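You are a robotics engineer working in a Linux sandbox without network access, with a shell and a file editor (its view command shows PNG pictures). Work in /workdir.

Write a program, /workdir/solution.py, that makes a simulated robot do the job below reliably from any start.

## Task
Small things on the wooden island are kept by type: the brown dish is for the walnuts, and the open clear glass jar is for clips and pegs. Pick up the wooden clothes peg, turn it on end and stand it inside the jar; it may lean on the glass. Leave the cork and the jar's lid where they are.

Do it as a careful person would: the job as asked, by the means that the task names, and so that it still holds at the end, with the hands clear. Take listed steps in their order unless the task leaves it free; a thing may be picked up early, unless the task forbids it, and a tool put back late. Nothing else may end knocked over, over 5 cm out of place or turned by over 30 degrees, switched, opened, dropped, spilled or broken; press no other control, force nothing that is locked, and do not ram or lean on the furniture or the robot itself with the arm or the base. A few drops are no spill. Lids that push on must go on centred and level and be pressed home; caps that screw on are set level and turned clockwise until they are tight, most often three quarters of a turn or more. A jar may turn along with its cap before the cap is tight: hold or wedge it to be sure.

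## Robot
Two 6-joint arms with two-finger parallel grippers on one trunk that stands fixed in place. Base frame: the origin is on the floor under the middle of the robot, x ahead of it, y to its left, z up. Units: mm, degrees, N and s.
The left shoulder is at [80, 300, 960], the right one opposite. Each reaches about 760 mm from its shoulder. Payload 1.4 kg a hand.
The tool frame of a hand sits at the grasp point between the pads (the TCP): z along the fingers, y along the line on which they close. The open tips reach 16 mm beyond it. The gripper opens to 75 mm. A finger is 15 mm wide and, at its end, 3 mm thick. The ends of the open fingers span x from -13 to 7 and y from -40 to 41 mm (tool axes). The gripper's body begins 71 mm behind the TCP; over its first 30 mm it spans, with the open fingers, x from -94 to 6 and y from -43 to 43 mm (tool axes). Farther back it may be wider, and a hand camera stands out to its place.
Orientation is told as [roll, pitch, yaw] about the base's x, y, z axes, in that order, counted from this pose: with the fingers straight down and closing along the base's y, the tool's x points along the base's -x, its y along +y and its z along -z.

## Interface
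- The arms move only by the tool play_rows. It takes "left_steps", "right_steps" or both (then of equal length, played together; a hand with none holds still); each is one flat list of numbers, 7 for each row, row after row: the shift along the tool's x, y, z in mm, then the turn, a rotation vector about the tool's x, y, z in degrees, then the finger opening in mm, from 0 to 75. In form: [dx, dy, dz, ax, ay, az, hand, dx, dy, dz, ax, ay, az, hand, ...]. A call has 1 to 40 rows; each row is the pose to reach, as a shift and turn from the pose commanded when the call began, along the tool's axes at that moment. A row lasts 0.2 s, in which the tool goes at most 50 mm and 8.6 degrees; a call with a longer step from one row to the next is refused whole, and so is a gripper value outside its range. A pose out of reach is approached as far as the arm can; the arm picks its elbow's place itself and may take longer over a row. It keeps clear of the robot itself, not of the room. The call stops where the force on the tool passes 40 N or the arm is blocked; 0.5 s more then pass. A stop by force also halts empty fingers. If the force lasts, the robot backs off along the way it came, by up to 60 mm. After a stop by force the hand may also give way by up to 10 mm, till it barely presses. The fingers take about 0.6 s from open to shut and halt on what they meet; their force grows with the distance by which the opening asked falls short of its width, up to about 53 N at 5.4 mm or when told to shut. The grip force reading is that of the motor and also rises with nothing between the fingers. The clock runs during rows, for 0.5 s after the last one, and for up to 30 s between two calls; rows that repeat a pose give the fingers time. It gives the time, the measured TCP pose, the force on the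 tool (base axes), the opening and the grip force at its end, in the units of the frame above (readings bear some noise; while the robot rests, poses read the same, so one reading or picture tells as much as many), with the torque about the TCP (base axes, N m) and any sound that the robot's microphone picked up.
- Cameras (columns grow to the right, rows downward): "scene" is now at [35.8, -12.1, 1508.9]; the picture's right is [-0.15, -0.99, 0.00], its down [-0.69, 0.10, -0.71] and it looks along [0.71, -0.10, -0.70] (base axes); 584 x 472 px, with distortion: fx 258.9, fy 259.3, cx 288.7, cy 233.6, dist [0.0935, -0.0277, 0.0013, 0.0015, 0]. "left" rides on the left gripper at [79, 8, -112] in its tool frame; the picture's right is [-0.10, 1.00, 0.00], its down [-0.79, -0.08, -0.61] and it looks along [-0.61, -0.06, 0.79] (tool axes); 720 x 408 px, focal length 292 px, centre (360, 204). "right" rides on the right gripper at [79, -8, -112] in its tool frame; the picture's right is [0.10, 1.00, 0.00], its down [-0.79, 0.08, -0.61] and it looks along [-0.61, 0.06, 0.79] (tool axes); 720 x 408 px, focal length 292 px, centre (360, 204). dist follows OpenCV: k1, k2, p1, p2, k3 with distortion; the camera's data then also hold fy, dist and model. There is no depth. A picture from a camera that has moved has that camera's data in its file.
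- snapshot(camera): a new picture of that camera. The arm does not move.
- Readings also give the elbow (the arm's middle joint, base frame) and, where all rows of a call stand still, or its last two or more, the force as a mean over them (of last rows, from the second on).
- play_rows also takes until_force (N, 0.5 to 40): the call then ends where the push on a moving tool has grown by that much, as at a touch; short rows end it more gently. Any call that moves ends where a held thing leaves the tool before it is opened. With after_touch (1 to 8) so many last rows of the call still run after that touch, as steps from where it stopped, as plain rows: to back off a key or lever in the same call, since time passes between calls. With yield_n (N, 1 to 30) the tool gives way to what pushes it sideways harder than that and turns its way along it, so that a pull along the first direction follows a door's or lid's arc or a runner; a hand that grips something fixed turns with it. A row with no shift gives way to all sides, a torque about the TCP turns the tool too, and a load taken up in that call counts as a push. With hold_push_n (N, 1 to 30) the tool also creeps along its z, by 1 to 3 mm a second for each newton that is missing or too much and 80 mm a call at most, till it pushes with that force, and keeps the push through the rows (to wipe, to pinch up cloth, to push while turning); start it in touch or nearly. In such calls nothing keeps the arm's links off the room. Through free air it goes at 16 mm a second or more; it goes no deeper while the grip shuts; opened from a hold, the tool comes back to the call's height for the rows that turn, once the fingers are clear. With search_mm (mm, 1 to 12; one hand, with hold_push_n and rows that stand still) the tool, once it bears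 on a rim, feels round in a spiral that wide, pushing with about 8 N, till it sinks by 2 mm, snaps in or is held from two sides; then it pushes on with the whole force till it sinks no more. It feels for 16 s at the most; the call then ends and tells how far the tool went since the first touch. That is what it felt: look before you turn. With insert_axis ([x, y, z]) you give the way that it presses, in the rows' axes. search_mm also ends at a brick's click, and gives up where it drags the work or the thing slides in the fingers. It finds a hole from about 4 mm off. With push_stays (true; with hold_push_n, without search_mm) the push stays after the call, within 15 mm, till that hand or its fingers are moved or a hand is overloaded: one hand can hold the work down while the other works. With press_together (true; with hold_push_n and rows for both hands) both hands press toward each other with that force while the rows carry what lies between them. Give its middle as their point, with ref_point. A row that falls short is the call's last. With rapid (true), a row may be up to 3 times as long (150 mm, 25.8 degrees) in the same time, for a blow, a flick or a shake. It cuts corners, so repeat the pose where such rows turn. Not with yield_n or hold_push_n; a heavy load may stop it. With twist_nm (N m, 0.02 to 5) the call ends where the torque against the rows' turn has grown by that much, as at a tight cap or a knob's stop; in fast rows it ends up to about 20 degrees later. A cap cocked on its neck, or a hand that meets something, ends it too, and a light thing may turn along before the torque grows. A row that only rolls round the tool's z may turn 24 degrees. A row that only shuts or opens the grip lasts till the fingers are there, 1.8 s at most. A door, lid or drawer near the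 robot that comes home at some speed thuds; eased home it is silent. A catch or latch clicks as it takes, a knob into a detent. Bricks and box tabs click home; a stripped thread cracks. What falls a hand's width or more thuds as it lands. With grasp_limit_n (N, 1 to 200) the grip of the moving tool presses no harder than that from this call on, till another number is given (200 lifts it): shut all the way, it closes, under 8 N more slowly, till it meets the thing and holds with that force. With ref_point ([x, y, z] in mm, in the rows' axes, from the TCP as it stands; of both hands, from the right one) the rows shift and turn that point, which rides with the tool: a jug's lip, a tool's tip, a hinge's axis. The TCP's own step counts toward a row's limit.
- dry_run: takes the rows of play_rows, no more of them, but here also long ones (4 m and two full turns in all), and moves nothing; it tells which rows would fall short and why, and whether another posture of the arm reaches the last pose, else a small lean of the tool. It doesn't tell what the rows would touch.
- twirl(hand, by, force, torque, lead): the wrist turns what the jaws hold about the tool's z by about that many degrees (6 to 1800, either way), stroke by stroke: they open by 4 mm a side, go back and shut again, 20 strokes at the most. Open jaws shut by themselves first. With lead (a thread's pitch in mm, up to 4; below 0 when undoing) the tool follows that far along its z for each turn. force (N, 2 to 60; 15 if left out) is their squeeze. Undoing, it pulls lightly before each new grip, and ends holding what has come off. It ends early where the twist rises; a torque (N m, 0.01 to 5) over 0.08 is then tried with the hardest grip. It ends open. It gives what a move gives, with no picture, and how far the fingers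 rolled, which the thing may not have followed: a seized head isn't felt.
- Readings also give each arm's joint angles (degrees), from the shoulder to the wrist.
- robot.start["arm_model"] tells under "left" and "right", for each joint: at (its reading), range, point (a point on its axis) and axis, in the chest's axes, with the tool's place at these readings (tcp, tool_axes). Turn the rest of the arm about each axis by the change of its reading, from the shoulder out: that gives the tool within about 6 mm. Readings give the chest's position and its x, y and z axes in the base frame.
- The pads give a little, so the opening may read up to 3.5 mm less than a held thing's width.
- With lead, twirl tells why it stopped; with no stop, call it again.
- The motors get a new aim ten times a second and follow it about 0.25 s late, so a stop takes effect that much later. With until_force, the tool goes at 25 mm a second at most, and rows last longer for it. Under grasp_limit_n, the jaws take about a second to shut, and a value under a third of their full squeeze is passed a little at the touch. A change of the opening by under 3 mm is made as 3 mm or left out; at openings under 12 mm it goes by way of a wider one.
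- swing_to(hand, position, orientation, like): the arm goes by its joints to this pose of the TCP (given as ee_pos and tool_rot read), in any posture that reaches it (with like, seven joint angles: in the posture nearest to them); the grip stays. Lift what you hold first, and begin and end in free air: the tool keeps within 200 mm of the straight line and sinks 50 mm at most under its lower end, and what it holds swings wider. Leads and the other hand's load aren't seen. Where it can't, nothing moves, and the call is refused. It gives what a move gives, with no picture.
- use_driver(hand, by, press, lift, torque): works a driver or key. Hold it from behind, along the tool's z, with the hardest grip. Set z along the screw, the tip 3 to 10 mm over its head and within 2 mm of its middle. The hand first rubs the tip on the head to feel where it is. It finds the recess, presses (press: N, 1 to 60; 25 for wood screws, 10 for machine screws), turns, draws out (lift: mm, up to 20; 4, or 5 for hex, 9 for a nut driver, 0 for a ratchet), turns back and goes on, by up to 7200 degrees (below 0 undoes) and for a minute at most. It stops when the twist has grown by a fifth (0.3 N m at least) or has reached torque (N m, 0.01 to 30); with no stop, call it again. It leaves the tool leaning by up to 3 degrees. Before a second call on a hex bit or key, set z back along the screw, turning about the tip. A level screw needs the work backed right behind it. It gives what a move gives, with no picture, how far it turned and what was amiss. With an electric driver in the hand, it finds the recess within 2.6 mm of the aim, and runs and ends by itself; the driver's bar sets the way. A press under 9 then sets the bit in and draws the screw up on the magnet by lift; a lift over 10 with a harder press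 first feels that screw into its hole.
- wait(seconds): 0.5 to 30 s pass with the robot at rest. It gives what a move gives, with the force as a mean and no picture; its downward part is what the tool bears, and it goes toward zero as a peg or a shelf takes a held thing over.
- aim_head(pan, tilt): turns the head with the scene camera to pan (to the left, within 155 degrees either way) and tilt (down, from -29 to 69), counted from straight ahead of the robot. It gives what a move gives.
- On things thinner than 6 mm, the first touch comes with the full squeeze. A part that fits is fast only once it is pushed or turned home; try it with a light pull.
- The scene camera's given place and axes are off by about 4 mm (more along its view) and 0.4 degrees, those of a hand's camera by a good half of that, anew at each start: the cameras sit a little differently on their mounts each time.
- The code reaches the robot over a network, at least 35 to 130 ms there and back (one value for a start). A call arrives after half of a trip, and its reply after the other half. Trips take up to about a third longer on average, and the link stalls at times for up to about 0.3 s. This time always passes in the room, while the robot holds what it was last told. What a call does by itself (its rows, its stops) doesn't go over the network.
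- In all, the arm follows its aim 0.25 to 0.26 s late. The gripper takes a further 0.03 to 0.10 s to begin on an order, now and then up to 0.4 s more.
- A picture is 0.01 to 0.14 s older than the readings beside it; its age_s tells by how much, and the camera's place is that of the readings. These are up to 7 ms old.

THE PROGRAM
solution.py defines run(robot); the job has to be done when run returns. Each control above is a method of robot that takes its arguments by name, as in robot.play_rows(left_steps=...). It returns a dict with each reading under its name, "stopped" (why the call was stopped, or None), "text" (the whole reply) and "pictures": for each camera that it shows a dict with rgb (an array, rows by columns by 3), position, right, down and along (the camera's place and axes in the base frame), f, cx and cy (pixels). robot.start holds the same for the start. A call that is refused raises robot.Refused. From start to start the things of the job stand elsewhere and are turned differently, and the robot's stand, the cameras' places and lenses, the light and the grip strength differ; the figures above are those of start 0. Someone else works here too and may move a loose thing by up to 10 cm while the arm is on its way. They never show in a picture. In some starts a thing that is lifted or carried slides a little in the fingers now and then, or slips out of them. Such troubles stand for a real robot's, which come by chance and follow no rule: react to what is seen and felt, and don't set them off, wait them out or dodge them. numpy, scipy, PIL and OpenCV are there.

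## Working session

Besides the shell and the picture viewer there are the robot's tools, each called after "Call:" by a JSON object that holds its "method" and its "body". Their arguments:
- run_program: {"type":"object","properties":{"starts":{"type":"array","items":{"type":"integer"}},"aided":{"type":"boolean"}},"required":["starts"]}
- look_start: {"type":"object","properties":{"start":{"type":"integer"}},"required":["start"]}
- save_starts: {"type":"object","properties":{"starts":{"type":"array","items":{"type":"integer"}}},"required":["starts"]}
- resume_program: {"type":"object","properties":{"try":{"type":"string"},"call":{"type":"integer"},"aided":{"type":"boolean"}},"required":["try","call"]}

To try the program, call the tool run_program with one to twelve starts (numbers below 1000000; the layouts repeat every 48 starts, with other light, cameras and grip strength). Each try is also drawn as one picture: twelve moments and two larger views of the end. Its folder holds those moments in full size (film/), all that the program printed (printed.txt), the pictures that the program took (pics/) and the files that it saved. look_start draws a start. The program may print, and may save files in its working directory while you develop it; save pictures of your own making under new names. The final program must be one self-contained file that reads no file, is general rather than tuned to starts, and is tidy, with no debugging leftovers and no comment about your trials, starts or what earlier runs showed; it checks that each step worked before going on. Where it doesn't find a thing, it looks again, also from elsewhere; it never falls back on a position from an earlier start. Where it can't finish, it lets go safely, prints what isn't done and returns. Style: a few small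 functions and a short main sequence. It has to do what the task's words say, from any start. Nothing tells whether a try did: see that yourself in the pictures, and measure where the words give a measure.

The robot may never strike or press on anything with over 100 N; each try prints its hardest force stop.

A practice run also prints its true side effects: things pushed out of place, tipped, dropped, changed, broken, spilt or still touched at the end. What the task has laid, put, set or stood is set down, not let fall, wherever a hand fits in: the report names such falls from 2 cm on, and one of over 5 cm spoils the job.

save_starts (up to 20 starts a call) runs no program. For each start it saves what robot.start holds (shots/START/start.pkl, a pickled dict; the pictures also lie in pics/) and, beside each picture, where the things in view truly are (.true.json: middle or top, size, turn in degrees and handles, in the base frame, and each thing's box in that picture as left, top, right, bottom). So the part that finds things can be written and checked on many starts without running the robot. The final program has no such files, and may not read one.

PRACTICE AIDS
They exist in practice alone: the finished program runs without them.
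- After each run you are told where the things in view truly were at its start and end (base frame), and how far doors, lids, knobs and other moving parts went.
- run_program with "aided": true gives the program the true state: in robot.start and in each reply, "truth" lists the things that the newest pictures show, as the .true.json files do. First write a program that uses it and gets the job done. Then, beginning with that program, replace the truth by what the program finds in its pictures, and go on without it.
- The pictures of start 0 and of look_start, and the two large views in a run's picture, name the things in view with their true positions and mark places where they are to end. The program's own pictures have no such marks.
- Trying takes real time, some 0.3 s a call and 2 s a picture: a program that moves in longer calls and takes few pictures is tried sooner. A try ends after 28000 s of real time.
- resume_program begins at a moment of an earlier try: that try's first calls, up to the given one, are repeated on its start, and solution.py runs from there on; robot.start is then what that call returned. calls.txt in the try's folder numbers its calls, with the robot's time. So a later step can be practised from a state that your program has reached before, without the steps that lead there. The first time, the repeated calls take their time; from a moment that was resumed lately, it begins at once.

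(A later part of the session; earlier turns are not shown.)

```bash
cd /workdir; cat runs/015_start1/log.txt; cat runs/015_start3/log.txt
```

```text
  #1 6.4 l n29 d318 [358.5, 298.0, 1201.3] [2.2, 0.8, 2.9] 75.0 [  0 -12   0  72  82  75 -90] 
  #2 12.7 r n29 d320 [358.9, -297.6, 1199.6] [1.3, 0.6, 2.9] 75.0 [  0 -12   0  72  82  75 -90] 
  #5 18.9 r n18 d208 [479.0, -161.5, 1095.2] [6.5, 0.6, 4.7] 75.0 [18 31  0 39 81 90  0] 
 fit_jar 0 35 0.57 [ 544.8 -130.2 1013.6] | [546.0, -132.0, 924.0]
done survey
  #7 24.0 r n18 d211 [358.1, -301.2, 1200.0] [4.3, -1.2, 6.6] 75.0 [ -1 -12   0  72  82  74 -91] 
  #8 28.0 l n17 d266 [413.6, 59.5, 1101.1] [2.8, -1.8, 2.8] 75.0 [34 27  0 44 80 90  0] 
 fit_peg 1 (6, 6) 0.52 [503.7  13.3 921.4] az 132 el 4 | ([511.0, -5.0, 925.0], -48.0, 0, [920.0, 930.0])
 fit_peg 2 (6, 6) 0.39 [720.6 123.2 922.6] az 71 el 2 | ([511.0, -5.0, 925.0], -48.0, 0, [920.0, 930.0])
 fit_peg 3 (6, 6) 0.25 [ 619.4 -155.7  898.6] az 144 el -3 | ([511.0, -5.0, 925.0], -48.0, 0, [920.0, 930.0])
 sightings [('1.19', array([504.,  13.])), ('0.78', array([721., 123.])), ('0.57', array([ 619., -156.]))]
FOUND 4 [508.  -2. 920.] 132 [ 544.8 -130.2  920. ] | ([511.0, -5.0, 925.0], -48.0, 0, [920.0, 930.0])
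GRASP right [180.  15.  30.   4. -28.] None [ 1.2 19.3 45.   8.  24.5]
  #10 35.1 l n17 d266 [358.7, 300.5, 1195.6] [3.7, -1.8, 6.2] 75.0 [  0 -12   0  73  81  75 -90] 
  #11 39.3 r n18 d381 [455.4, 2.0, 995.6] [1.0, 2.6, 2.4] 35.9 [ 51  45   0  49  79 119 -97] 
 fit_peg 5 (14, 14) 0.56 [467.6 -25.1 914.7] az 124 el -1 | ([465.0, -33.0, 925.0], -58.0, 0, [920.0, 930.0])
SETBACK in pick_up the peg is not where it was
  #13 44.2 r n18 d381 [356.1, -301.4, 1200.8] [1.9, 0.5, 3.0] 75.0 [ -1 -13   0  72  82  75 -90] 
  #16 50.1 r n18 d214 [477.1, -160.0, 1091.5] [5.4, 1.4, 3.7] 75.0 [18 30  0 41 80 90  0] 
 fit_jar 6 35 0.58 [ 544.8 -130.1 1013.6] | [546.0, -132.0, 924.0]
done survey
  #18 52.4 r n5 d49 [489.5, -200.0, 1111.4] [5.7, 3.0, 5.0] 75.0 [13 28  0 40 80 90  0] 
 fit_jar 7 12 0.62 [ 544.6 -134.6 1013.8] | [546.0, -132.0, 924.0]
  #20 54.9 r n6 d101 [433.3, -121.1, 1114.0] [3.3, 1.0, 2.3] 75.0 [25 12  0 66 64 90  0] 
 fit_jar 8 12 0.56 [ 546.7 -126.5 1014.5] | [546.0, -132.0, 924.0]
 fit_peg 9 (2, 3) 0.32 [ 545.4 -128.   965.8] az -171 el 41 | ([439.0, -47.0, 925.0], -54.0, 0, [920.0, 930.0])
 fit_peg 10 (2, 3) 0.26 [ 551.4 -116.5  966.9] az -164 el 40 | ([439.0, -47.0, 925.0], -54.0, 0, [920.0, 930.0])
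INJAR False ([439.0, -47.0, 925.0], -54.0, 0, [920.0, 930.0])
  #22 58.9 r n6 d72 [369.6, -92.8, 1096.1] [2.9, 0.2, 1.4] 75.0 [34 18  0 57 82 90  0] 
 fit_peg 11 (6, 6) 0.63 [441.8 -38.5 922. ] az 128 el -0 | ([439.0, -47.0, 925.0], -54.0, 0, [920.0, 930.0])
 sightings [('1.17', array([442., -39.]))]
FOUND 12 [438. -40. 920.] 124 [ 544.8 -130.1  920. ] | ([439.0, -47.0, 925.0], -54.0, 0, [920.0, 930.0])
GRASP right [180.  15.  30.   4. -28.] None [ 1.2 19.3 45.   8.  24.5]
  #24 67.2 r n28 d123 [398.6, -23.6, 994.5] [3.0, 5.9, 1.9] 35.9 [ 55  36   0  65  80 120 -83] 
 fit_peg 13 (14, 14) 0.60 [439.1 -39.6 919.7] az 129 el -1 | ([439.0, -47.0, 925.0], -54.0, 0, [920.0, 930.0])
  #26 69.3 r n4 d43 [415.3, -15.0, 969.1] [0.1, 0.3, 1.6] 35.9 [ 54  36   0  70  70 120 -89] 
  #27 70.3 r n2 d7 [414.0, -12.6, 963.0] [0.0, -1.2, 0.9] 35.9 [ 54  36   0  71  69 120 -89] 
 fit_peg 14 (6, 5) 0.63 [441.8 -40.7 913.7] az 128 el -3 | ([439.0, -47.0, 925.0], -54.0, 0, [920.0, 930.0])
  #29 72.3 r n3 d21 [417.9, -15.8, 943.2] [-1.4, -1.3, 0.9] 35.9 [ 54  38   0  73  67 120 -89] 
  #30 75.4 r n13 T0 [419.0, -15.3, 936.6] [0.5, 4.0, 5.3] 35.9 [ 54  38   0  75  64 121 -89] 
  #31 76.6 r n2 d0 [418.9, -16.0, 935.7] [-0.9, 1.1, 4.0] 23.2 [ 54  38   0  75  64 121 -88] 
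  #32 78.2 r n5 T0 [418.9, -16.0, 935.6] [-0.3, 3.6, 5.9] 23.2 [ 54  38   0  75  64 121 -88] 
  #33 79.5 r n2 d0 [420.1, -15.5, 935.5] [-0.3, 3.3, 5.2] 11.6 [ 54  38   0  75  64 121 -88] 
  #34 80.5 r n2 d23 [420.3, -18.7, 941.3] [-1.8, -2.9, -1.3] 11.6 [ 54  38   0  73  66 121 -88] 
  #35 82.1 r n5 d58 [403.0, -25.1, 990.3] [1.0, 0.4, -1.1] 11.6 [ 55  33   0  70  74 121 -88] 
done pick_up
  #36 89.2 r n33 d226 [505.5, -198.1, 1096.2] [5.9, 2.1, 4.8] 11.4 [13 31  0 40 77 89  0] 
 fit_jar 15 12 0.65 [ 545.2 -135.  1013.2] | [546.0, -132.0, 924.0]
  #38 92.0 r n7 d102 [471.0, -102.7, 1096.1] [0.9, 0.3, -0.1] 11.4 [26 31  0 40 77 90  0] 
 fit_jar 16 12 0.62 [ 547.2 -128.9 1013.3] | [546.0, -132.0, 924.0]
 fit_peg 17 (6, 1.5) 0.69 [ 466.8 -106.9 1054.7] az -155 el -66 | ([465.0, -107.0, 1053.0], -157.0, 63, [1019.0, 1088.0])
FOOT [56.5 -2.  52.3]
  #40 95.3 r n6 d70 [524.7, -138.7, 1122.4] [4.8, 2.1, 4.1] 11.4 [19 26  0 48 61 90  0] 
  #41 96.8 r n5 d36 [546.5, -129.0, 1108.2] [-5.4, -2.1, -5.6] 11.4 [20 31  0 44 60 90  0] 
  #42 99.6 r n11 d51 [548.7, -130.3, 1050.2] [4.5, 2.0, 2.0] 11.4 [19 25  0 66 44 90  0] 
 fit_jar 18 6 0.54 [ 548.4 -135.9 1012.8] | [546.0, -132.0, 924.0]
  #44 103.5 r n13 d45 [550.8, -135.7, 1007.2] [5.4, 2.3, 2.9] 11.4 [18 24  0 78 33 89 -1] 
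  #45 104.7 r n2 d0 [551.1, -135.6, 1007.4] [4.0, 2.0, 1.0] 19.4 [18 24  0 78 33 89 -1] 
  #46 106.9 r n8 d40 [537.7, -139.1, 1039.7] [0.9, 0.0, -2.4] 19.4 [18 21  0 75 39 89 -1] 
  #47 108.5 r n5 d56 [494.9, -154.5, 1077.4] [4.1, 2.1, 1.9] 19.4 [18 12  0 79 44 89 -1] 
done stand_in_jar
  #48 112.7 r n18 d232 [356.1, -299.4, 1201.3] [2.5, 2.2, 3.2] 75.0 [  0 -12   0  72  82  75 -90] 
  #51 118.8 r n18 d214 [477.1, -159.9, 1092.1] [4.4, 1.7, 3.2] 75.0 [18 31  0 40 81 90  0] 
 fit_jar 19 35 0.57 [ 545.  -130.4 1013.1] | [546.0, -132.0, 924.0]
done survey
  #53 121.1 r n5 d49 [490.5, -201.7, 1111.1] [5.9, 2.3, 4.3] 75.0 [13 29  0 39 80 90  0] 
 fit_jar 20 12 0.58 [ 544.9 -134.  1013.5] | [546.0, -132.0, 924.0]
  #55 123.6 r n6 d103 [471.9, -102.5, 1097.2] [3.7, 2.0, 2.3] 75.0 [26 31  0 40 77 90  0] 
 fit_jar 21 12 0.60 [ 547.9 -128.4 1012.6] | [546.0, -132.0, 924.0]
 fit_peg 22 (2, 3) 0.50 [ 537.1 -141.6  964. ] az -142 el 76 | ([554.0, -133.0, 960.0], -163.0, 72, [924.0, 996.0])
 fit_peg 23 (2, 3) 0.53 [ 530.2 -133.4  963.1] az -172 el 86 | ([554.0, -133.0, 960.0], -163.0, 72, [924.0, 996.0])
INJAR True ([554.0, -133.0, 960.0], -163.0, 72, [924.0, 996.0])
  #57 130.1 r n18 d250 [358.3, -300.0, 1201.7] [1.9, 1.6, 3.0] 75.0 [  0 -12   0  71  82  75 -90] 
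  #1 5.4 l n24 d175 [358.1, 299.6, 1200.4] [1.4, -0.4, 3.3] 74.9 [  0 -12   0  72  82  75 -90] 
  #2 10.5 r n23 d265 [358.6, -299.5, 1198.9] [2.8, -1.5, 5.9] 74.9 [  0 -12   0  72  82  75 -90] 
  #5 16.3 l n17 d378 [449.8, -52.3, 1100.3] [-4.2, 4.1, -2.9] 74.9 [42 30  0 48 55 90  0] 
 fit_jar 0 35 0.59 [ 560.4 -187.6 1032.9] | [577.0, -178.0, 924.0]
done survey
  #7 19.2 l n7 d149 [449.5, 90.3, 1107.1] [2.7, -1.9, 1.1] 74.9 [28 28  0 42 78 90  0] 
 fit_peg 1 (6, 6) 0.58 [574.   -1.3 933.5] az 48 el 2 | ([568.0, 17.0, 925.0], 52.0, 0, [920.0, 930.0])
 fit_peg 2 (6, 6) 0.31 [680.3  98.2 915. ] az 21 el -6 | ([568.0, 17.0, 925.0], 52.0, 0, [920.0, 930.0])
 sightings [('1.18', array([574.,  -1.])), ('0.66', array([680.,  98.]))]
FOUND 3 [572.  16. 920.] 48 [ 560.4 -187.6  920. ] | ([568.0, 17.0, 925.0], 52.0, 0, [920.0, 930.0])
GRASP right [180   0 -40   0   0] (array([523., -60., 920.]), 324.0) [ 3.9  4.7 45.   8.  24.5]
  #9 25.7 l n17 d243 [356.9, 300.4, 1198.4] [2.0, 0.1, 4.4] 74.9 [  0 -12   0  72  82  74 -91] 
  #10 30.0 r n19 d398 [535.3, -11.2, 997.1] [2.3, -0.3, 2.2] 35.9 [ 29  41   0  50  50  78 -15] 
 fit_peg 4 (14, 14) 0.47 [528.8  59.5 932.8] az 53 el 2 | ([520.0, 54.0, 925.0], 55.0, 0, [920.0, 930.0])
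SETBACK in pick_up the peg is not where it was
  #12 35.1 r n19 d399 [359.6, -299.8, 1199.1] [2.2, 0.9, 2.0] 74.9 [  0 -12   0  72  82  75 -90] 
  #15 40.9 l n17 d380 [449.4, -51.3, 1104.9] [-5.3, 4.6, -5.4] 74.9 [42 29  0 49 54 90  0] 
 fit_jar 5 35 0.60 [ 561.9 -187.6 1032.7] | [577.0, -178.0, 924.0]
done survey
  #17 43.8 l n8 d189 [408.6, 127.4, 1104.4] [-2.4, 1.1, -3.4] 74.9 [27 20  0 52 82 91  0] 
 fit_peg 6 (6, 6) 0.56 [503.1  54.8 933.1] az 56 el 1 | ([501.0, 68.0, 925.0], 61.0, 0, [920.0, 930.0])
 fit_peg 7 (6, 6) 0.38 [723.3 328.9 929.1] az 173 el -3 | ([501.0, 68.0, 925.0], 61.0, 0, [920.0, 930.0])
 sightings [('1.16', array([503.,  55.])), ('0.71', array([723., 329.]))]
FOUND 8 [504.  66. 920.] 58 [ 561.9 -187.6  920. ] | ([501.0, 68.0, 925.0], 61.0, 0, [920.0, 930.0])
GRASP right [180   0 -35   0   0] (array([403.,  60., 920.]), 108.0) [ 3.9  4.6 45.   8.  24.5]
  #19 50.3 l n17 d200 [359.9, 300.2, 1202.0] [2.0, -2.0, 3.4] 74.9 [  0 -11   0  71  83  74 -90] 
  #20 54.5 r n18 d413 [470.1, 37.2, 996.1] [1.0, 1.3, 2.9] 35.9 [ 37  40   0  51  56  78 -17] 
 fit_peg 9 (14, 14) 0.52 [508.5  83.8 929. ] az 61 el 2 | ([501.0, 68.0, 925.0], 61.0, 0, [920.0, 930.0])
  #22 56.8 r n5 d52 [499.6, 70.2, 963.0] [-3.2, -2.5, -0.5] 35.9 [ 38  61   0  19  68  77 -19] 
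  #23 57.7 r n2 d5 [500.0, 73.5, 968.2] [0.9, -0.5, -0.8] 35.9 [ 38  63   0  15  69  77 -19] 
  #24 58.8 r n2 d3 [500.4, 70.7, 961.9] [-0.5, -0.1, -1.0] 35.9 [ 38  63   0  16  69  77 -19] 
 fit_peg 10 (6, 5) 0.50 [508.8  85.9 930.6] az 60 el 3 | ([501.0, 68.0, 925.0], 61.0, 0, [920.0, 930.0])
  #26 60.5 r n2 d11 [504.7, 78.7, 966.2] [1.1, 0.2, -0.8] 35.9 [ 38  64   0  14  68  78 -18] 
  #27 61.5 r n2 d10 [501.3, 74.7, 952.7] [-5.0, -3.3, 0.0] 35.9 [ 38  63   0  18  67  78 -18] 
  #28 62.6 r n2 d7 [503.2, 78.6, 958.0] [-0.1, -0.6, 0.0] 35.9 [ 38  63   0  17  67  78 -19] 
  #29 65.7 r n13 T0 [502.9, 78.7, 944.0] [5.9, 4.4, 4.9] 35.9 [ 38  56   0  35  56  78 -19] 
  #30 67.3 r n2 d0 [503.9, 78.9, 943.7] [-6.6, -5.7, -0.9] 19.9 [ 38  55   0  36  54  78 -19] 
  #31 68.8 r n5 T0 [503.9, 79.1, 943.6] [3.5, 2.3, 5.4] 20.3 [ 38  55   0  37  54  78 -19] 
  #32 70.2 r n2 d0 [503.8, 80.2, 943.5] [-6.0, -4.4, -0.8] 10.9 [ 38  54   0  38  52  78 -19] 
  #33 71.2 r n2 d14 [503.6, 80.0, 947.4] [3.6, 1.6, 0.7] 10.9 [ 38  57   0  32  57  78 -19] 
  #34 73.0 r n6 d72 [477.7, 56.8, 998.9] [8.8, 6.4, 3.5] 10.9 [ 38  45   0  42  59  78 -19] 
done pick_up
  #35 77.5 r n20 d96 [385.4, 32.1, 1000.0] [4.7, 2.9, 2.7] 10.9 [ 39  36   0  54  76  57 -66] 
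  #36 79.1 r n5 d52 [405.0, 49.9, 964.4] [-7.0, -6.0, -3.1] 10.9 [ 39  43   0  50  72  58 -64] 
  #37 83.2 r n18 T0 [407.3, 52.4, 940.5] [6.2, 2.7, 6.5] 10.9 [ 39  43   0  57  66  58 -64] 
  #38 84.8 r n2 d0 [403.8, 52.0, 941.9] [-0.3, -0.8, 0.1] 36.3 [ 39  42   0  57  67  57 -64] 
  #39 85.8 r n2 d14 [403.5, 50.7, 946.3] [-3.9, -2.9, -2.1] 36.3 [ 39  43   0  55  68  58 -64] 
  #40 87.5 r n6 d69 [387.0, 29.9, 999.1] [1.8, 2.2, -1.6] 36.3 [ 38  37   0  53  76  57 -65] 
done lay_down
  #41 91.7 r n18 d386 [358.1, -300.6, 1202.0] [1.9, 0.2, 3.5] 74.9 [ -1 -12   0  72  82  74 -90] 
  #44 97.4 r n17 d130 [378.5, -224.1, 1101.2] [2.9, -0.1, 3.2] 74.9 [ 13 -19   0 104  45  90   0] 
 fit_jar 11 35 0.33 [ 576.8 -182.  1025.8] | [577.0, -178.0, 924.0]
done survey
  #46 102.2 r n17 d123 [360.3, -300.5, 1194.5] [-2.5, 2.2, -5.9] 74.9 [  0 -12   0  73  81  75 -90] 
  #47 106.2 l n17 d226 [329.8, 100.9, 1103.9] [-2.4, 2.5, -2.5] 74.9 [36  6  0 70 78 90  0] 
 fit_peg 12 (6, 6) 0.54 [414.6  21.9 929.3] az 103 el -2 | ([410.0, 42.0, 925.0], 108.0, 0, [920.0, 930.0])
 sightings [('1.21', array([415.,  22.]))]
FOUND 13 [420.  38. 920.] 106 [ 576.8 -182.   920. ] | ([410.0, 42.0, 925.0], 108.0, 0, [920.0, 930.0])
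GRASP right [  0.   0.  30.   0. -28.] None [ 3.9  4.9 45.   8.  24.5]
  #49 112.5 l n17 d224 [357.1, 301.1, 1198.5] [2.5, -0.3, 4.9] 74.9 [  0 -13   0  73  82  75 -90] 
  #50 120.8 r n39 d346 [443.0, 3.2, 1048.6] [6.6, 2.4, 2.6] 35.9 [ 24  36   0  52  78  61 100] 
  #51 122.2 r n4 d64 [409.8, -11.4, 997.8] [6.7, 2.9, 1.5] 35.9 [ 24  32   0  69  74  61 100] 
 fit_peg 14 (14, 14) 0.70 [412.1  42.8 929.2] az 108 el -0 | ([410.0, 42.0, 925.0], 108.0, 0, [920.0, 930.0])
  #53 124.4 r n4 d40 [424.3, 6.1, 973.4] [-5.7, -3.2, -1.4] 35.9 [26 39  0 64 72 60 99] 
  #54 125.4 r n2 d4 [421.5, 8.8, 971.0] [-4.5, -1.0, -0.5] 35.9 [26 40  0 63 74 60 98] 
 fit_peg 15 (6, 5) 0.65 [410.4  44.9 923.8] az 108 el 3 | ([410.0, 42.0, 925.0], 108.0, 0, [920.0, 930.0])
  #56 127.3 r n3 d15 [423.2, 12.8, 952.9] [4.7, 0.7, 2.2] 35.9 [26 40  0 67 68 60 99] 
  #57 128.3 r n2 d5 [422.4, 9.7, 950.4] [3.6, 0.9, 0.7] 35.9 [26 40  0 68 68 60 99] 
  #58 131.4 r n13 T0 [421.3, 10.2, 938.6] [4.1, 1.1, 3.6] 35.9 [26 39  0 72 64 59 99] 
  #59 133.0 r n2 d0 [422.8, 11.0, 938.2] [1.6, 0.8, 1.9] 19.9 [26 39  0 72 64 59 99] 
  #60 134.5 r n5 T0 [422.7, 11.2, 937.9] [4.4, 1.3, 4.7] 19.5 [26 39  0 72 63 59 99] 
  #61 135.9 r n2 d0 [424.0, 11.8, 937.9] [3.8, 1.0, 3.0] 11.3 [26 39  0 73 62 58 99] 
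  #62 136.8 r n2 d16 [420.6, 8.7, 940.0] [-2.8, -1.4, -2.2] 11.3 [26 39  0 72 65 59 99] 
  #63 138.6 r n6 d61 [404.6, -2.4, 989.8] [0.4, 0.2, -1.7] 11.3 [25 34  0 70 73 59 98] 
done pick_up
  #64 144.7 r n28 d280 [398.7, -259.0, 1108.1] [2.3, 1.2, 2.4] 11.3 [  7 -19   0 105  40  90   0] 
 fit_jar 16 12 0.34 [ 571.6 -188.  1030. ] | [577.0, -178.0, 924.0]
  #66 148.2 r n11 d140 [487.3, -152.3, 1104.9] [-4.5, -1.7, -4.7] 11.3 [19 25  0 48 71 90  0] 
 fit_jar 17 12 0.67 [ 578.1 -177.1 1022.7] | [577.0, -178.0, 924.0]
 fit_peg 18 (6, 1.5) 0.56 [ 485.1 -155.1 1067.2] az -160 el -66 | ([481.0, -158.0, 1060.0], -159.0, 65, [1025.0, 1095.0])
FOOT [55.2 -1.6 47.5]
  #68 151.1 r n5 d82 [556.2, -183.0, 1130.4] [-5.2, -1.6, -3.9] 11.3 [15 35  0 30 70 97  7] 
  #69 152.4 r n4 d28 [577.6, -182.0, 1108.3] [1.4, 1.8, 1.8] 11.3 [14 36  0 35 63 97  7] 
  #70 153.4 r n2 d19 [577.6, -180.4, 1113.9] [0.5, 0.0, -1.4] 11.3 [15 36  0 34 63 98  7] 
  #71 155.9 r n10 d53 [576.8, -181.3, 1068.1] [6.5, 2.0, 3.0] 11.3 [14 30  0 55 50 97  7] 
 fit_jar 19 6 0.60 [ 576.6 -178.1 1021.7] | [577.0, -178.0, 924.0]
  #73 160.2 r n15 d56 [577.0, -175.8, 1012.8] [-0.6, -1.6, 0.0] 11.3 [15 28  0 72 36 97  7] 
  #74 161.3 r n2 d0 [577.0, -175.7, 1013.1] [3.5, 0.4, 1.1] 19.5 [15 28  0 72 36 97  7] 
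  #75 163.4 r n8 d42 [565.8, -179.5, 1049.6] [-0.6, -1.0, -1.6] 19.5 [15 26  0 65 44 97  7] 
  #76 165.0 r n5 d56 [522.0, -183.7, 1085.9] [4.9, 0.0, 2.5] 19.5 [16 17  0 70 48 98  8] 
done stand_in_jar
  #77 169.4 r n19 d230 [355.9, -300.3, 1200.9] [2.1, 1.5, 2.5] 74.9 [  0 -13   0  72  82  75 -90] 
  #80 175.1 l n17 d381 [445.2, -54.2, 1103.8] [-4.3, 4.2, -4.3] 74.9 [43 30  0 47 56 90  0] 
 fit_jar 20 35 0.57 [ 561.  -187.9 1033.2] | [577.0, -178.0, 924.0]
done survey
  #82 179.7 l n17 d381 [359.0, 301.4, 1197.8] [1.3, -0.7, 2.8] 74.9 [  0 -13   0  73  81  75 -90] 
  #83 183.9 r n18 d101 [396.8, -260.7, 1121.3] [0.0, -0.6, 1.7] 74.9 [  7 -12   0  93  53  90   0] 
 fit_jar 21 12 0.43 [ 578.6 -183.4 1025.5] | [577.0, -178.0, 924.0]
  #85 187.5 r n12 d143 [493.2, -155.0, 1094.6] [4.9, 1.7, 2.6] 74.9 [18 31  0 40 77 90  0] 
 fit_jar 22 12 0.64 [ 578.  -177.  1022.8] | [577.0, -178.0, 924.0]
 fit_peg 23 (2, 3) 0.48 [ 574.  -187.9  975.6] az -158 el 74 | ([583.0, -179.0, 960.0], -172.0, 69, [924.0, 995.0])
 fit_peg 24 (2, 3) 0.50 [ 560.1 -180.8  972.2] az -177 el 85 | ([583.0, -179.0, 960.0], -172.0, 69, [924.0, 995.0])
INJAR True ([583.0, -179.0, 960.0], -172.0, 69, [924.0, 995.0])
  #87 193.8 r n18 d224 [356.7, -298.9, 1200.6] [1.6, 1.8, 5.6] 74.9 [  0 -13   0  72  82  75 -90] 
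```

View /workdir/runs/015_start1/film.png

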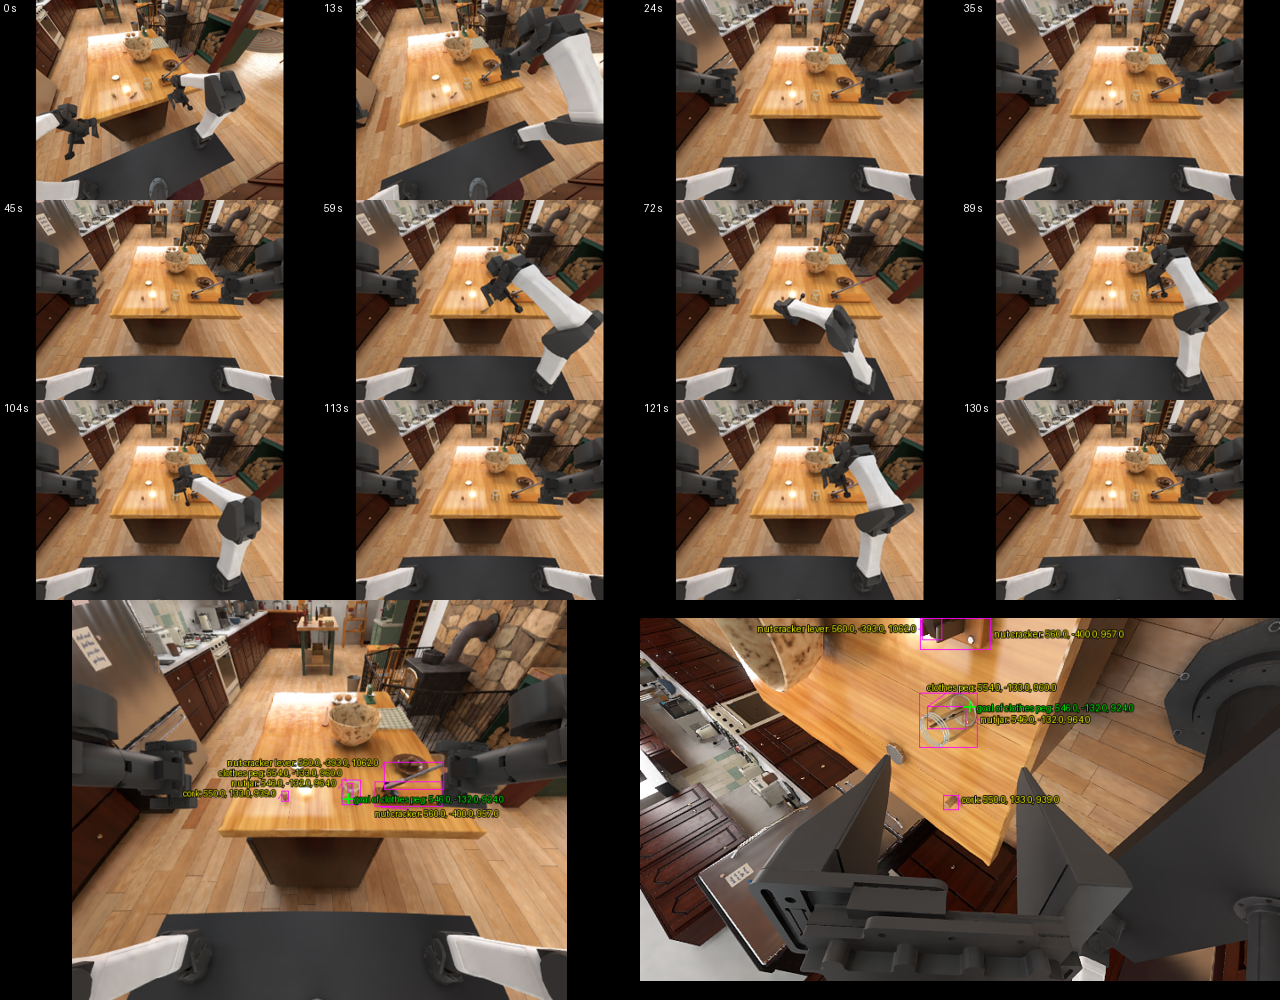

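Call:
{"method": "run_program", "body": {"starts": [0,2,4,5,6,7,8,9,10,11,12,13], "aided": true}}

```text
start 0: the program ran to its end; ended at 200 s after 88 calls; force stops 0; side effects: none; picture: runs/016_start0/film.png
truly, at the start (base frame, mm): clothes peg middle [589.0, 4.0, 925.0], turned -33.0 degrees; nut jar top [501.0, -147.0, 924.0], turned -140.0 degrees; cork middle [497.0, 200.0, 939.0], turned 90.0 degrees; nut cracker lever middle [460.0, -393.0, 1062.0], turned to -31.9 degrees (shut -32.0, open 9.0); nut cracker middle [460.0, -400.0, 957.0], turned -90.0 degrees; walnut middle [639.0, -452.0, 944.0], turned 113.0 degrees; jar lid middle [660.0, 100.0, 927.0], turned 90.0 degrees; nut jar middle [501.0, -147.0, 964.0], turned -140.0 degrees; walnut middle [660.0, -416.0, 944.0], turned 113.0 degrees; side plate middle [660.0, -440.0, 932.0], turned 95.0 degrees
truly, at the end (base frame, mm): clothes peg middle [501.0, -145.0, 960.0], turned 15.0 degrees; nut jar top [501.0, -147.0, 924.0], turned -140.0 degrees; nut cracker lever middle [460.0, -393.0, 1062.0], turned to -31.9 degrees (shut -32.0, open 9.0); nut cracker middle [460.0, -400.0, 957.0], turned -90.0 degrees; cork middle [497.0, 200.0, 939.0], turned 90.0 degrees; nut jar middle [501.0, -147.0, 964.0], turned -140.0 degrees; walnut middle [639.0, -452.0, 944.0], turned 113.0 degrees; walnut middle [660.0, -416.0, 944.0], turned 113.0 degrees; side plate middle [660.0, -440.0, 932.0], turned 95.0 degrees; walnut middle [681.0, -452.0, 944.0], turned 103.0 degrees
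truly, parts that move: nut cracker lever turns from -32 (shut) to 9 (open) degrees: -31.9 at the start, -31.9 to -31.9 on the way, -31.9 at the end
the peg is not where it was
The peg stands in the jar.

start 2: the program ran to its end; ended at 177 s after 86 calls; force stops 0; side effects: none; picture: runs/016_start2/film.png
truly, at the start (base frame, mm): clothes peg middle [565.0, 122.0, 925.0], turned 28.0 degrees; nut jar top [515.0, -42.0, 924.0], turned -40.0 degrees; cork middle [450.0, 220.0, 939.0], turned 90.0 degrees; nut cracker lever middle [460.0, -293.0, 1062.0], turned to -31.9 degrees (shut -32.0, open 9.0); nut cracker middle [460.0, -300.0, 957.0], turned -90.0 degrees; jar lid middle [660.0, 200.0, 927.0], turned 90.0 degrees; nut jar middle [515.0, -42.0, 964.0], turned -40.0 degrees; walnut middle [639.0, -352.0, 944.0], turned 113.0 degrees; side plate middle [660.0, -340.0, 932.0], turned 95.0 degrees
truly, at the end (base frame, mm): clothes peg middle [522.0, -46.0, 960.0], turned 143.0 degrees; nut jar top [515.0, -42.0, 924.0], turned -40.0 degrees; nut cracker lever middle [460.0, -293.0, 1062.0], turned to -31.9 degrees (shut -32.0, open 9.0); nut cracker middle [460.0, -300.0, 957.0], turned -90.0 degrees; cork middle [450.0, 220.0, 939.0], turned 90.0 degrees; walnut middle [639.0, -352.0, 944.0], turned 113.0 degrees; nut jar middle [515.0, -42.0, 964.0], turned -40.0 degrees; walnut middle [660.0, -316.0, 944.0], turned 113.0 degrees; side plate middle [660.0, -340.0, 932.0], turned 95.0 degrees; walnut middle [681.0, -352.0, 944.0], turned 103.0 degrees; jar lid middle [660.0, 200.0, 927.0], turned 90.0 degrees
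truly, parts that move: nut cracker lever turns from -32 (shut) to 9 (open) degrees: -31.9 at the start, -31.9 to -31.9 on the way, -31.9 at the end
the peg is not where it was
The peg stands in the jar.

start 4: the program ran to its end; ended at 90 s after 41 calls; force stops 0; side effects: none; picture: runs/016_start4/film.png
truly, at the start (base frame, mm): clothes peg middle [394.0, 195.0, 925.0], turned -120.0 degrees; nut jar top [495.0, 51.0, 924.0], turned 9.0 degrees; cork middle [450.0, 344.0, 939.0], turned 90.0 degrees; nut cracker lever middle [460.0, -293.0, 1062.0], turned to -31.9 degrees (shut -32.0, open 9.0); nut cracker middle [460.0, -300.0, 957.0], turned -90.0 degrees; nut jar middle [495.0, 51.0, 964.0], turned 9.0 degrees; jar lid middle [660.0, 200.0, 927.0], turned 90.0 degrees; walnut middle [639.0, -352.0, 944.0], turned 113.0 degrees
truly, at the end (base frame, mm): clothes peg middle [502.0, 48.0, 960.0], turned -32.0 degrees; nut jar top [495.0, 51.0, 924.0], turned 9.0 degrees; nut cracker lever middle [460.0, -293.0, 1062.0], turned to -31.9 degrees (shut -32.0, open 9.0); cork middle [450.0, 344.0, 939.0], turned 90.0 degrees; nut cracker middle [460.0, -300.0, 957.0], turned -90.0 degrees; nut jar middle [495.0, 51.0, 964.0], turned 9.0 degrees; walnut middle [639.0, -352.0, 944.0], turned 113.0 degrees; walnut middle [660.0, -316.0, 944.0], turned 113.0 degrees; side plate middle [660.0, -340.0, 932.0], turned 95.0 degrees; jar lid middle [660.0, 200.0, 927.0], turned 90.0 degrees; walnut middle [681.0, -352.0, 944.0], turned 103.0 degrees
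truly, parts that move: nut cracker lever turns from -32 (shut) to 9 (open) degrees: -31.9 at the start, -31.9 to -31.9 on the way, -31.9 at the end
The peg stands in the jar.

start 5: the program ran to its end; ended at 97 s after 45 calls; force stops 0; side effects: none; picture: runs/016_start5/film.png
truly, at the start (base frame, mm): clothes peg middle [582.0, 119.0, 925.0], turned -161.0 degrees; nut jar top [579.0, -23.0, 924.0], turned -116.0 degrees; cork middle [555.0, 250.0, 939.0], turned 90.0 degrees; nut cracker lever middle [510.0, -343.0, 1062.0], turned to -31.9 degrees (shut -32.0, open 9.0); nut cracker middle [510.0, -350.0, 957.0], turned -90.0 degrees; nut jar middle [579.0, -23.0, 964.0], turned -116.0 degrees; jar lid middle [710.0, 150.0, 927.0], turned 90.0 degrees
truly, at the end (base frame, mm): clothes peg middle [587.0, -27.0, 960.0], turned -34.0 degrees; nut jar top [579.0, -23.0, 924.0], turned -116.0 degrees; nut cracker lever middle [510.0, -343.0, 1062.0], turned to -31.9 degrees (shut -32.0, open 9.0); nut cracker middle [510.0, -350.0, 957.0], turned -90.0 degrees; cork middle [555.0, 250.0, 939.0], turned 90.0 degrees; nut jar middle [579.0, -23.0, 964.0], turned -116.0 degrees; walnut middle [689.0, -402.0, 944.0], turned 113.0 degrees; walnut middle [710.0, -366.0, 944.0], turned 113.0 degrees
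truly, parts that move: nut cracker lever turns from -32 (shut) to 9 (open) degrees: -31.9 at the start, -31.9 to -31.9 on the way, -31.9 at the end
The peg stands in the jar.

start 6: the program ran to its end; ended at 110 s after 49 calls; force stops 0; side effects: none; picture: runs/016_start6/film.png
truly, at the start (base frame, mm): clothes peg middle [439.0, -2.0, 925.0], turned 147.0 degrees; nut jar top [551.0, -14.0, 924.0], turned -139.0 degrees; cork middle [450.0, 259.0, 939.0], turned 90.0 degrees; nut cracker lever middle [460.0, -293.0, 1062.0], turned to -31.9 degrees (shut -32.0, open 9.0); nut cracker middle [460.0, -300.0, 957.0], turned -90.0 degrees; jar lid middle [660.0, 200.0, 927.0], turned 90.0 degrees; nut jar middle [551.0, -14.0, 964.0], turned -139.0 degrees; walnut middle [639.0, -352.0, 944.0], turned 113.0 degrees
truly, at the end (base frame, mm): clothes peg middle [558.0, -10.0, 960.0], turned 28.0 degrees; nut jar top [551.0, -14.0, 924.0], turned -139.0 degrees; nut cracker lever middle [460.0, -293.0, 1062.0], turned to -31.9 degrees (shut -32.0, open 9.0); cork middle [450.0, 259.0, 939.0], turned 90.0 degrees; nut cracker middle [460.0, -300.0, 957.0], turned -90.0 degrees; walnut middle [639.0, -352.0, 944.0], turned 113.0 degrees; walnut middle [660.0, -316.0, 944.0], turned 113.0 degrees; side plate middle [660.0, -340.0, 932.0], turned 95.0 degrees; walnut middle [681.0, -352.0, 944.0], turned 103.0 degrees; jar lid middle [660.0, 200.0, 927.0], turned 90.0 degrees; nut jar middle [551.0, -14.0, 964.0], turned -139.0 degrees
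truly, parts that move: nut cracker lever turns from -32 (shut) to 9 (open) degrees: -31.9 at the start, -31.9 to -31.9 on the way, -31.9 at the end
The peg stands in the jar.

start 7: the program ran to its end; ended at 102 s after 47 calls; force stops 0; side effects: none; picture: runs/016_start7/film.png
truly, at the start (base frame, mm): clothes peg middle [520.0, 32.0, 925.0], turned -42.0 degrees; nut jar top [446.0, -115.0, 924.0], turned -111.0 degrees; cork middle [330.0, 200.0, 939.0], turned 90.0 degrees; nut cracker lever middle [460.0, -393.0, 1062.0], turned to -31.9 degrees (shut -32.0, open 9.0); nut cracker middle [460.0, -400.0, 957.0], turned -90.0 degrees; walnut middle [639.0, -452.0, 944.0], turned 113.0 degrees; nut jar middle [446.0, -115.0, 964.0], turned -111.0 degrees; jar lid middle [660.0, 100.0, 927.0], turned 90.0 degrees; walnut middle [660.0, -416.0, 944.0], turned 113.0 degrees; side plate middle [660.0, -440.0, 932.0], turned 95.0 degrees
truly, at the end (base frame, mm): clothes peg middle [453.0, -110.0, 960.0], turned -154.0 degrees; nut jar top [446.0, -115.0, 924.0], turned -111.0 degrees; nut cracker lever middle [460.0, -393.0, 1062.0], turned to -31.9 degrees (shut -32.0, open 9.0); cork middle [330.0, 200.0, 939.0], turned 90.0 degrees; nut cracker middle [460.0, -400.0, 957.0], turned -90.0 degrees; nut jar middle [446.0, -115.0, 964.0], turned -111.0 degrees; walnut middle [639.0, -452.0, 944.0], turned 113.0 degrees; walnut middle [660.0, -416.0, 944.0], turned 113.0 degrees; side plate middle [660.0, -440.0, 932.0], turned 95.0 degrees; walnut middle [681.0, -452.0, 944.0], turned 103.0 degrees
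truly, parts that move: nut cracker lever turns from -32 (shut) to 9 (open) degrees: -31.9 at the start, -31.9 to -31.9 on the way, -31.9 at the end
The peg stands in the jar.

start 8: the program ran to its end; ended at 233 s after 101 calls; force stops 0; side effects: none; picture: runs/016_start8/film.png
truly, at the start (base frame, mm): clothes peg middle [532.0, 116.0, 925.0], turned -37.0 degrees; nut jar top [535.0, -68.0, 924.0], turned 110.0 degrees; cork middle [500.0, 325.0, 939.0], turned 90.0 degrees; nut cracker lever middle [510.0, -343.0, 1062.0], turned to -31.9 degrees (shut -32.0, open 9.0); nut cracker middle [510.0, -350.0, 957.0], turned -90.0 degrees; nut jar middle [535.0, -68.0, 964.0], turned 110.0 degrees; jar lid middle [710.0, 150.0, 927.0], turned 90.0 degrees
truly, at the end (base frame, mm): clothes peg middle [542.0, -71.0, 960.0], turned 134.0 degrees; nut jar top [535.0, -68.0, 924.0], turned 110.0 degrees; nut cracker lever middle [510.0, -343.0, 1062.0], turned to -31.9 degrees (shut -32.0, open 9.0); nut cracker middle [510.0, -350.0, 957.0], turned -90.0 degrees; cork middle [500.0, 325.0, 939.0], turned 90.0 degrees; nut jar middle [535.0, -68.0, 964.0], turned 110.0 degrees; walnut middle [689.0, -402.0, 944.0], turned 113.0 degrees; walnut middle [710.0, -366.0, 944.0], turned 113.0 degrees; side plate middle [710.0, -390.0, 932.0], turned 95.0 degrees
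truly, parts that move: nut cracker lever turns from -32 (shut) to 9 (open) degrees: -31.9 at the start, -31.9 to -31.9 on the way, -31.9 at the end
The peg stands in the jar.

start 9: the program ran to its end; ended at 150 s after 67 calls; force stops 0; side effects: none; picture: runs/016_start9/film.png
truly, at the start (base frame, mm): clothes peg middle [484.0, -12.0, 925.0], turned -103.0 degrees; nut jar top [508.0, -109.0, 924.0], turned -153.0 degrees; cork middle [340.0, 250.0, 939.0], turned 90.0 degrees; nut cracker lever middle [460.0, -343.0, 1062.0], turned to -31.9 degrees (shut -32.0, open 9.0); nut cracker middle [460.0, -350.0, 957.0], turned -90.0 degrees; jar lid middle [660.0, 150.0, 927.0], turned 90.0 degrees; walnut middle [639.0, -402.0, 944.0], turned 113.0 degrees; side plate middle [660.0, -390.0, 932.0], turned 95.0 degrees; walnut middle [660.0, -366.0, 944.0], turned 113.0 degrees
truly, at the end (base frame, mm): clothes peg middle [512.0, -111.0, 960.0], turned 139.0 degrees; nut jar top [508.0, -109.0, 924.0], turned -153.0 degrees; nut cracker lever middle [460.0, -343.0, 1062.0], turned to -31.9 degrees (shut -32.0, open 9.0); cork middle [340.0, 250.0, 939.0], turned 90.0 degrees; nut cracker middle [460.0, -350.0, 957.0], turned -90.0 degrees; nut jar middle [508.0, -109.0, 964.0], turned -153.0 degrees; walnut middle [639.0, -402.0, 944.0], turned 113.0 degrees; walnut middle [660.0, -366.0, 944.0], turned 113.0 degrees; side plate middle [660.0, -390.0, 932.0], turned 95.0 degrees; walnut middle [681.0, -402.0, 944.0], turned 103.0 degrees; jar lid middle [660.0, 150.0, 927.0], turned 90.0 degrees
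truly, parts that move: nut cracker lever turns from -32 (shut) to 9 (open) degrees: -31.9 at the start, -31.9 to -31.9 on the way, -31.9 at the end
the peg is not where it was
The peg stands in the jar.

start 10: the program ran to its end; ended at 157 s after 78 calls; force stops 0; side effects: none; picture: runs/016_start10/film.png
truly, at the start (base frame, mm): clothes peg middle [567.0, 140.0, 925.0], turned -49.0 degrees; nut jar top [519.0, -31.0, 924.0], turned 65.0 degrees; cork middle [450.0, 232.0, 939.0], turned 90.0 degrees; nut cracker lever middle [460.0, -243.0, 1062.0], turned to -31.9 degrees (shut -32.0, open 9.0); nut cracker middle [460.0, -250.0, 957.0], turned -90.0 degrees; jar lid middle [660.0, 250.0, 927.0], turned 90.0 degrees; nut jar middle [519.0, -31.0, 964.0], turned 65.0 degrees; walnut middle [639.0, -302.0, 944.0], turned 113.0 degrees
truly, at the end (base frame, mm): clothes peg middle [524.0, -34.0, 959.0], turned 155.0 degrees; nut jar top [519.0, -31.0, 924.0], turned 65.0 degrees; nut cracker lever middle [460.0, -243.0, 1062.0], turned to -31.9 degrees (shut -32.0, open 9.0); cork middle [450.0, 232.0, 939.0], turned 90.0 degrees; nut cracker middle [460.0, -250.0, 957.0], turned -90.0 degrees; walnut middle [639.0, -302.0, 944.0], turned 113.0 degrees; jar lid middle [660.0, 250.0, 927.0], turned 90.0 degrees; nut jar middle [519.0, -31.0, 964.0], turned 65.0 degrees; walnut middle [660.0, -266.0, 944.0], turned 113.0 degrees; side plate middle [660.0, -290.0, 932.0], turned 95.0 degrees; walnut middle [681.0, -302.0, 944.0], turned 103.0 degrees
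truly, parts that move: nut cracker lever turns from -32 (shut) to 9 (open) degrees: -31.9 at the start, -31.9 to -31.9 on the way, -31.9 at the end
The peg stands in the jar.

start 11: the program ran to its end; ended at 291 s after 138 calls; force stops 1, the hardest at 40 N; side effects: none; picture: runs/016_start11/film.png
truly, at the start (base frame, mm): clothes peg middle [607.0, -8.0, 925.0], turned -176.0 degrees; nut jar top [755.0, -88.0, 924.0], turned 28.0 degrees; nut cracker middle [660.0, -300.0, 957.0], turned -90.0 degrees; cork middle [650.0, 228.0, 939.0], turned 90.0 degrees; nut cracker lever middle [660.0, -293.0, 1062.0], turned to -31.9 degrees (shut -32.0, open 9.0); nut jar middle [755.0, -88.0, 964.0], turned 28.0 degrees; walnut middle [839.0, -352.0, 944.0], turned 113.0 degrees
truly, at the end (base frame, mm): clothes peg middle [758.0, -84.0, 959.0], turned 17.0 degrees; nut jar top [755.0, -88.0, 924.0], turned 28.0 degrees; nut cracker lever middle [660.0, -293.0, 1062.0], turned to -31.9 degrees (shut -32.0, open 9.0); nut cracker middle [660.0, -300.0, 957.0], turned -90.0 degrees; cork middle [650.0, 228.0, 939.0], turned 90.0 degrees
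truly, parts that move: nut cracker lever turns from -32 (shut) to 9 (open) degrees: -31.9 at the start, -31.9 to -31.9 on the way, -31.9 at the end
the peg is not where it was
the right arm was stopped: stopped in row 2 (right hand): the force on the tool passed its limit at 40 N (the readings are from after the stop); the commanded pose is now the measured one
the peg has shifted in the fingers
The peg stands in the jar.

start 12: the program ran to its end; ended at 168 s after 75 calls; force stops 0; side effects: none; picture: runs/016_start12/film.png
truly, at the start (base frame, mm): clothes peg middle [562.0, 31.0, 925.0], turned 17.0 degrees; nut jar top [499.0, -169.0, 924.0], turned -63.0 degrees; cork middle [397.0, 200.0, 939.0], turned 90.0 degrees; nut cracker lever middle [460.0, -393.0, 1062.0], turned to -31.9 degrees (shut -32.0, open 9.0); nut cracker middle [460.0, -400.0, 957.0], turned -90.0 degrees; nut jar middle [499.0, -169.0, 964.0], turned -63.0 degrees; walnut middle [639.0, -452.0, 944.0], turned 113.0 degrees; jar lid middle [660.0, 100.0, 927.0], turned 90.0 degrees; walnut middle [660.0, -416.0, 944.0], turned 113.0 degrees; side plate middle [660.0, -440.0, 932.0], turned 95.0 degrees
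truly, at the end (base frame, mm): clothes peg middle [508.0, -166.0, 960.0], turned -160.0 degrees; nut jar top [499.0, -169.0, 924.0], turned -63.0 degrees; nut cracker lever middle [460.0, -393.0, 1062.0], turned to -31.9 degrees (shut -32.0, open 9.0); cork middle [397.0, 200.0, 939.0], turned 90.0 degrees; nut cracker middle [460.0, -400.0, 957.0], turned -90.0 degrees; nut jar middle [499.0, -169.0, 964.0], turned -63.0 degrees; walnut middle [639.0, -452.0, 944.0], turned 113.0 degrees; walnut middle [660.0, -416.0, 944.0], turned 113.0 degrees; side plate middle [660.0, -440.0, 932.0], turned 95.0 degrees; walnut middle [681.0, -452.0, 944.0], turned 103.0 degrees; jar lid middle [660.0, 100.0, 927.0], turned 90.0 degrees
truly, parts that move: nut cracker lever turns from -32 (shut) to 9 (open) degrees: -31.9 at the start, -31.9 to -31.9 on the way, -31.9 at the end
The peg stands in the jar.

start 13: the program ran to its end; ended at 276 s after 120 calls; force stops 0; side effects: none; picture: runs/016_start13/film.png
truly, at the start (base frame, mm): clothes peg middle [587.0, 47.0, 925.0], turned -141.0 degrees; nut jar top [457.0, 12.0, 924.0], turned 135.0 degrees; cork middle [405.0, 250.0, 939.0], turned 90.0 degrees; nut cracker lever middle [510.0, -343.0, 1062.0], turned to -31.9 degrees (shut -32.0, open 9.0); nut cracker middle [510.0, -350.0, 957.0], turned -90.0 degrees; nut jar middle [457.0, 12.0, 964.0], turned 135.0 degrees; jar lid middle [710.0, 150.0, 927.0], turned 90.0 degrees
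truly, at the end (base frame, mm): clothes peg middle [462.0, 17.0, 959.0], turned 41.0 degrees; nut jar top [457.0, 12.0, 924.0], turned 136.0 degrees; nut cracker lever middle [510.0, -343.0, 1062.0], turned to -31.9 degrees (shut -32.0, open 9.0); cork middle [405.0, 250.0, 939.0], turned 90.0 degrees; nut cracker middle [510.0, -350.0, 957.0], turned -90.0 degrees; nut jar middle [457.0, 12.0, 964.0], turned 136.0 degrees; walnut middle [689.0, -402.0, 944.0], turned 113.0 degrees; walnut middle [710.0, -366.0, 944.0], turned 113.0 degrees
truly, parts that move: nut cracker lever turns from -32 (shut) to 9 (open) degrees: -31.9 at the start, -31.9 to -31.9 on the way, -31.9 at the end
the peg is not where it was
The peg stands in the jar.
```

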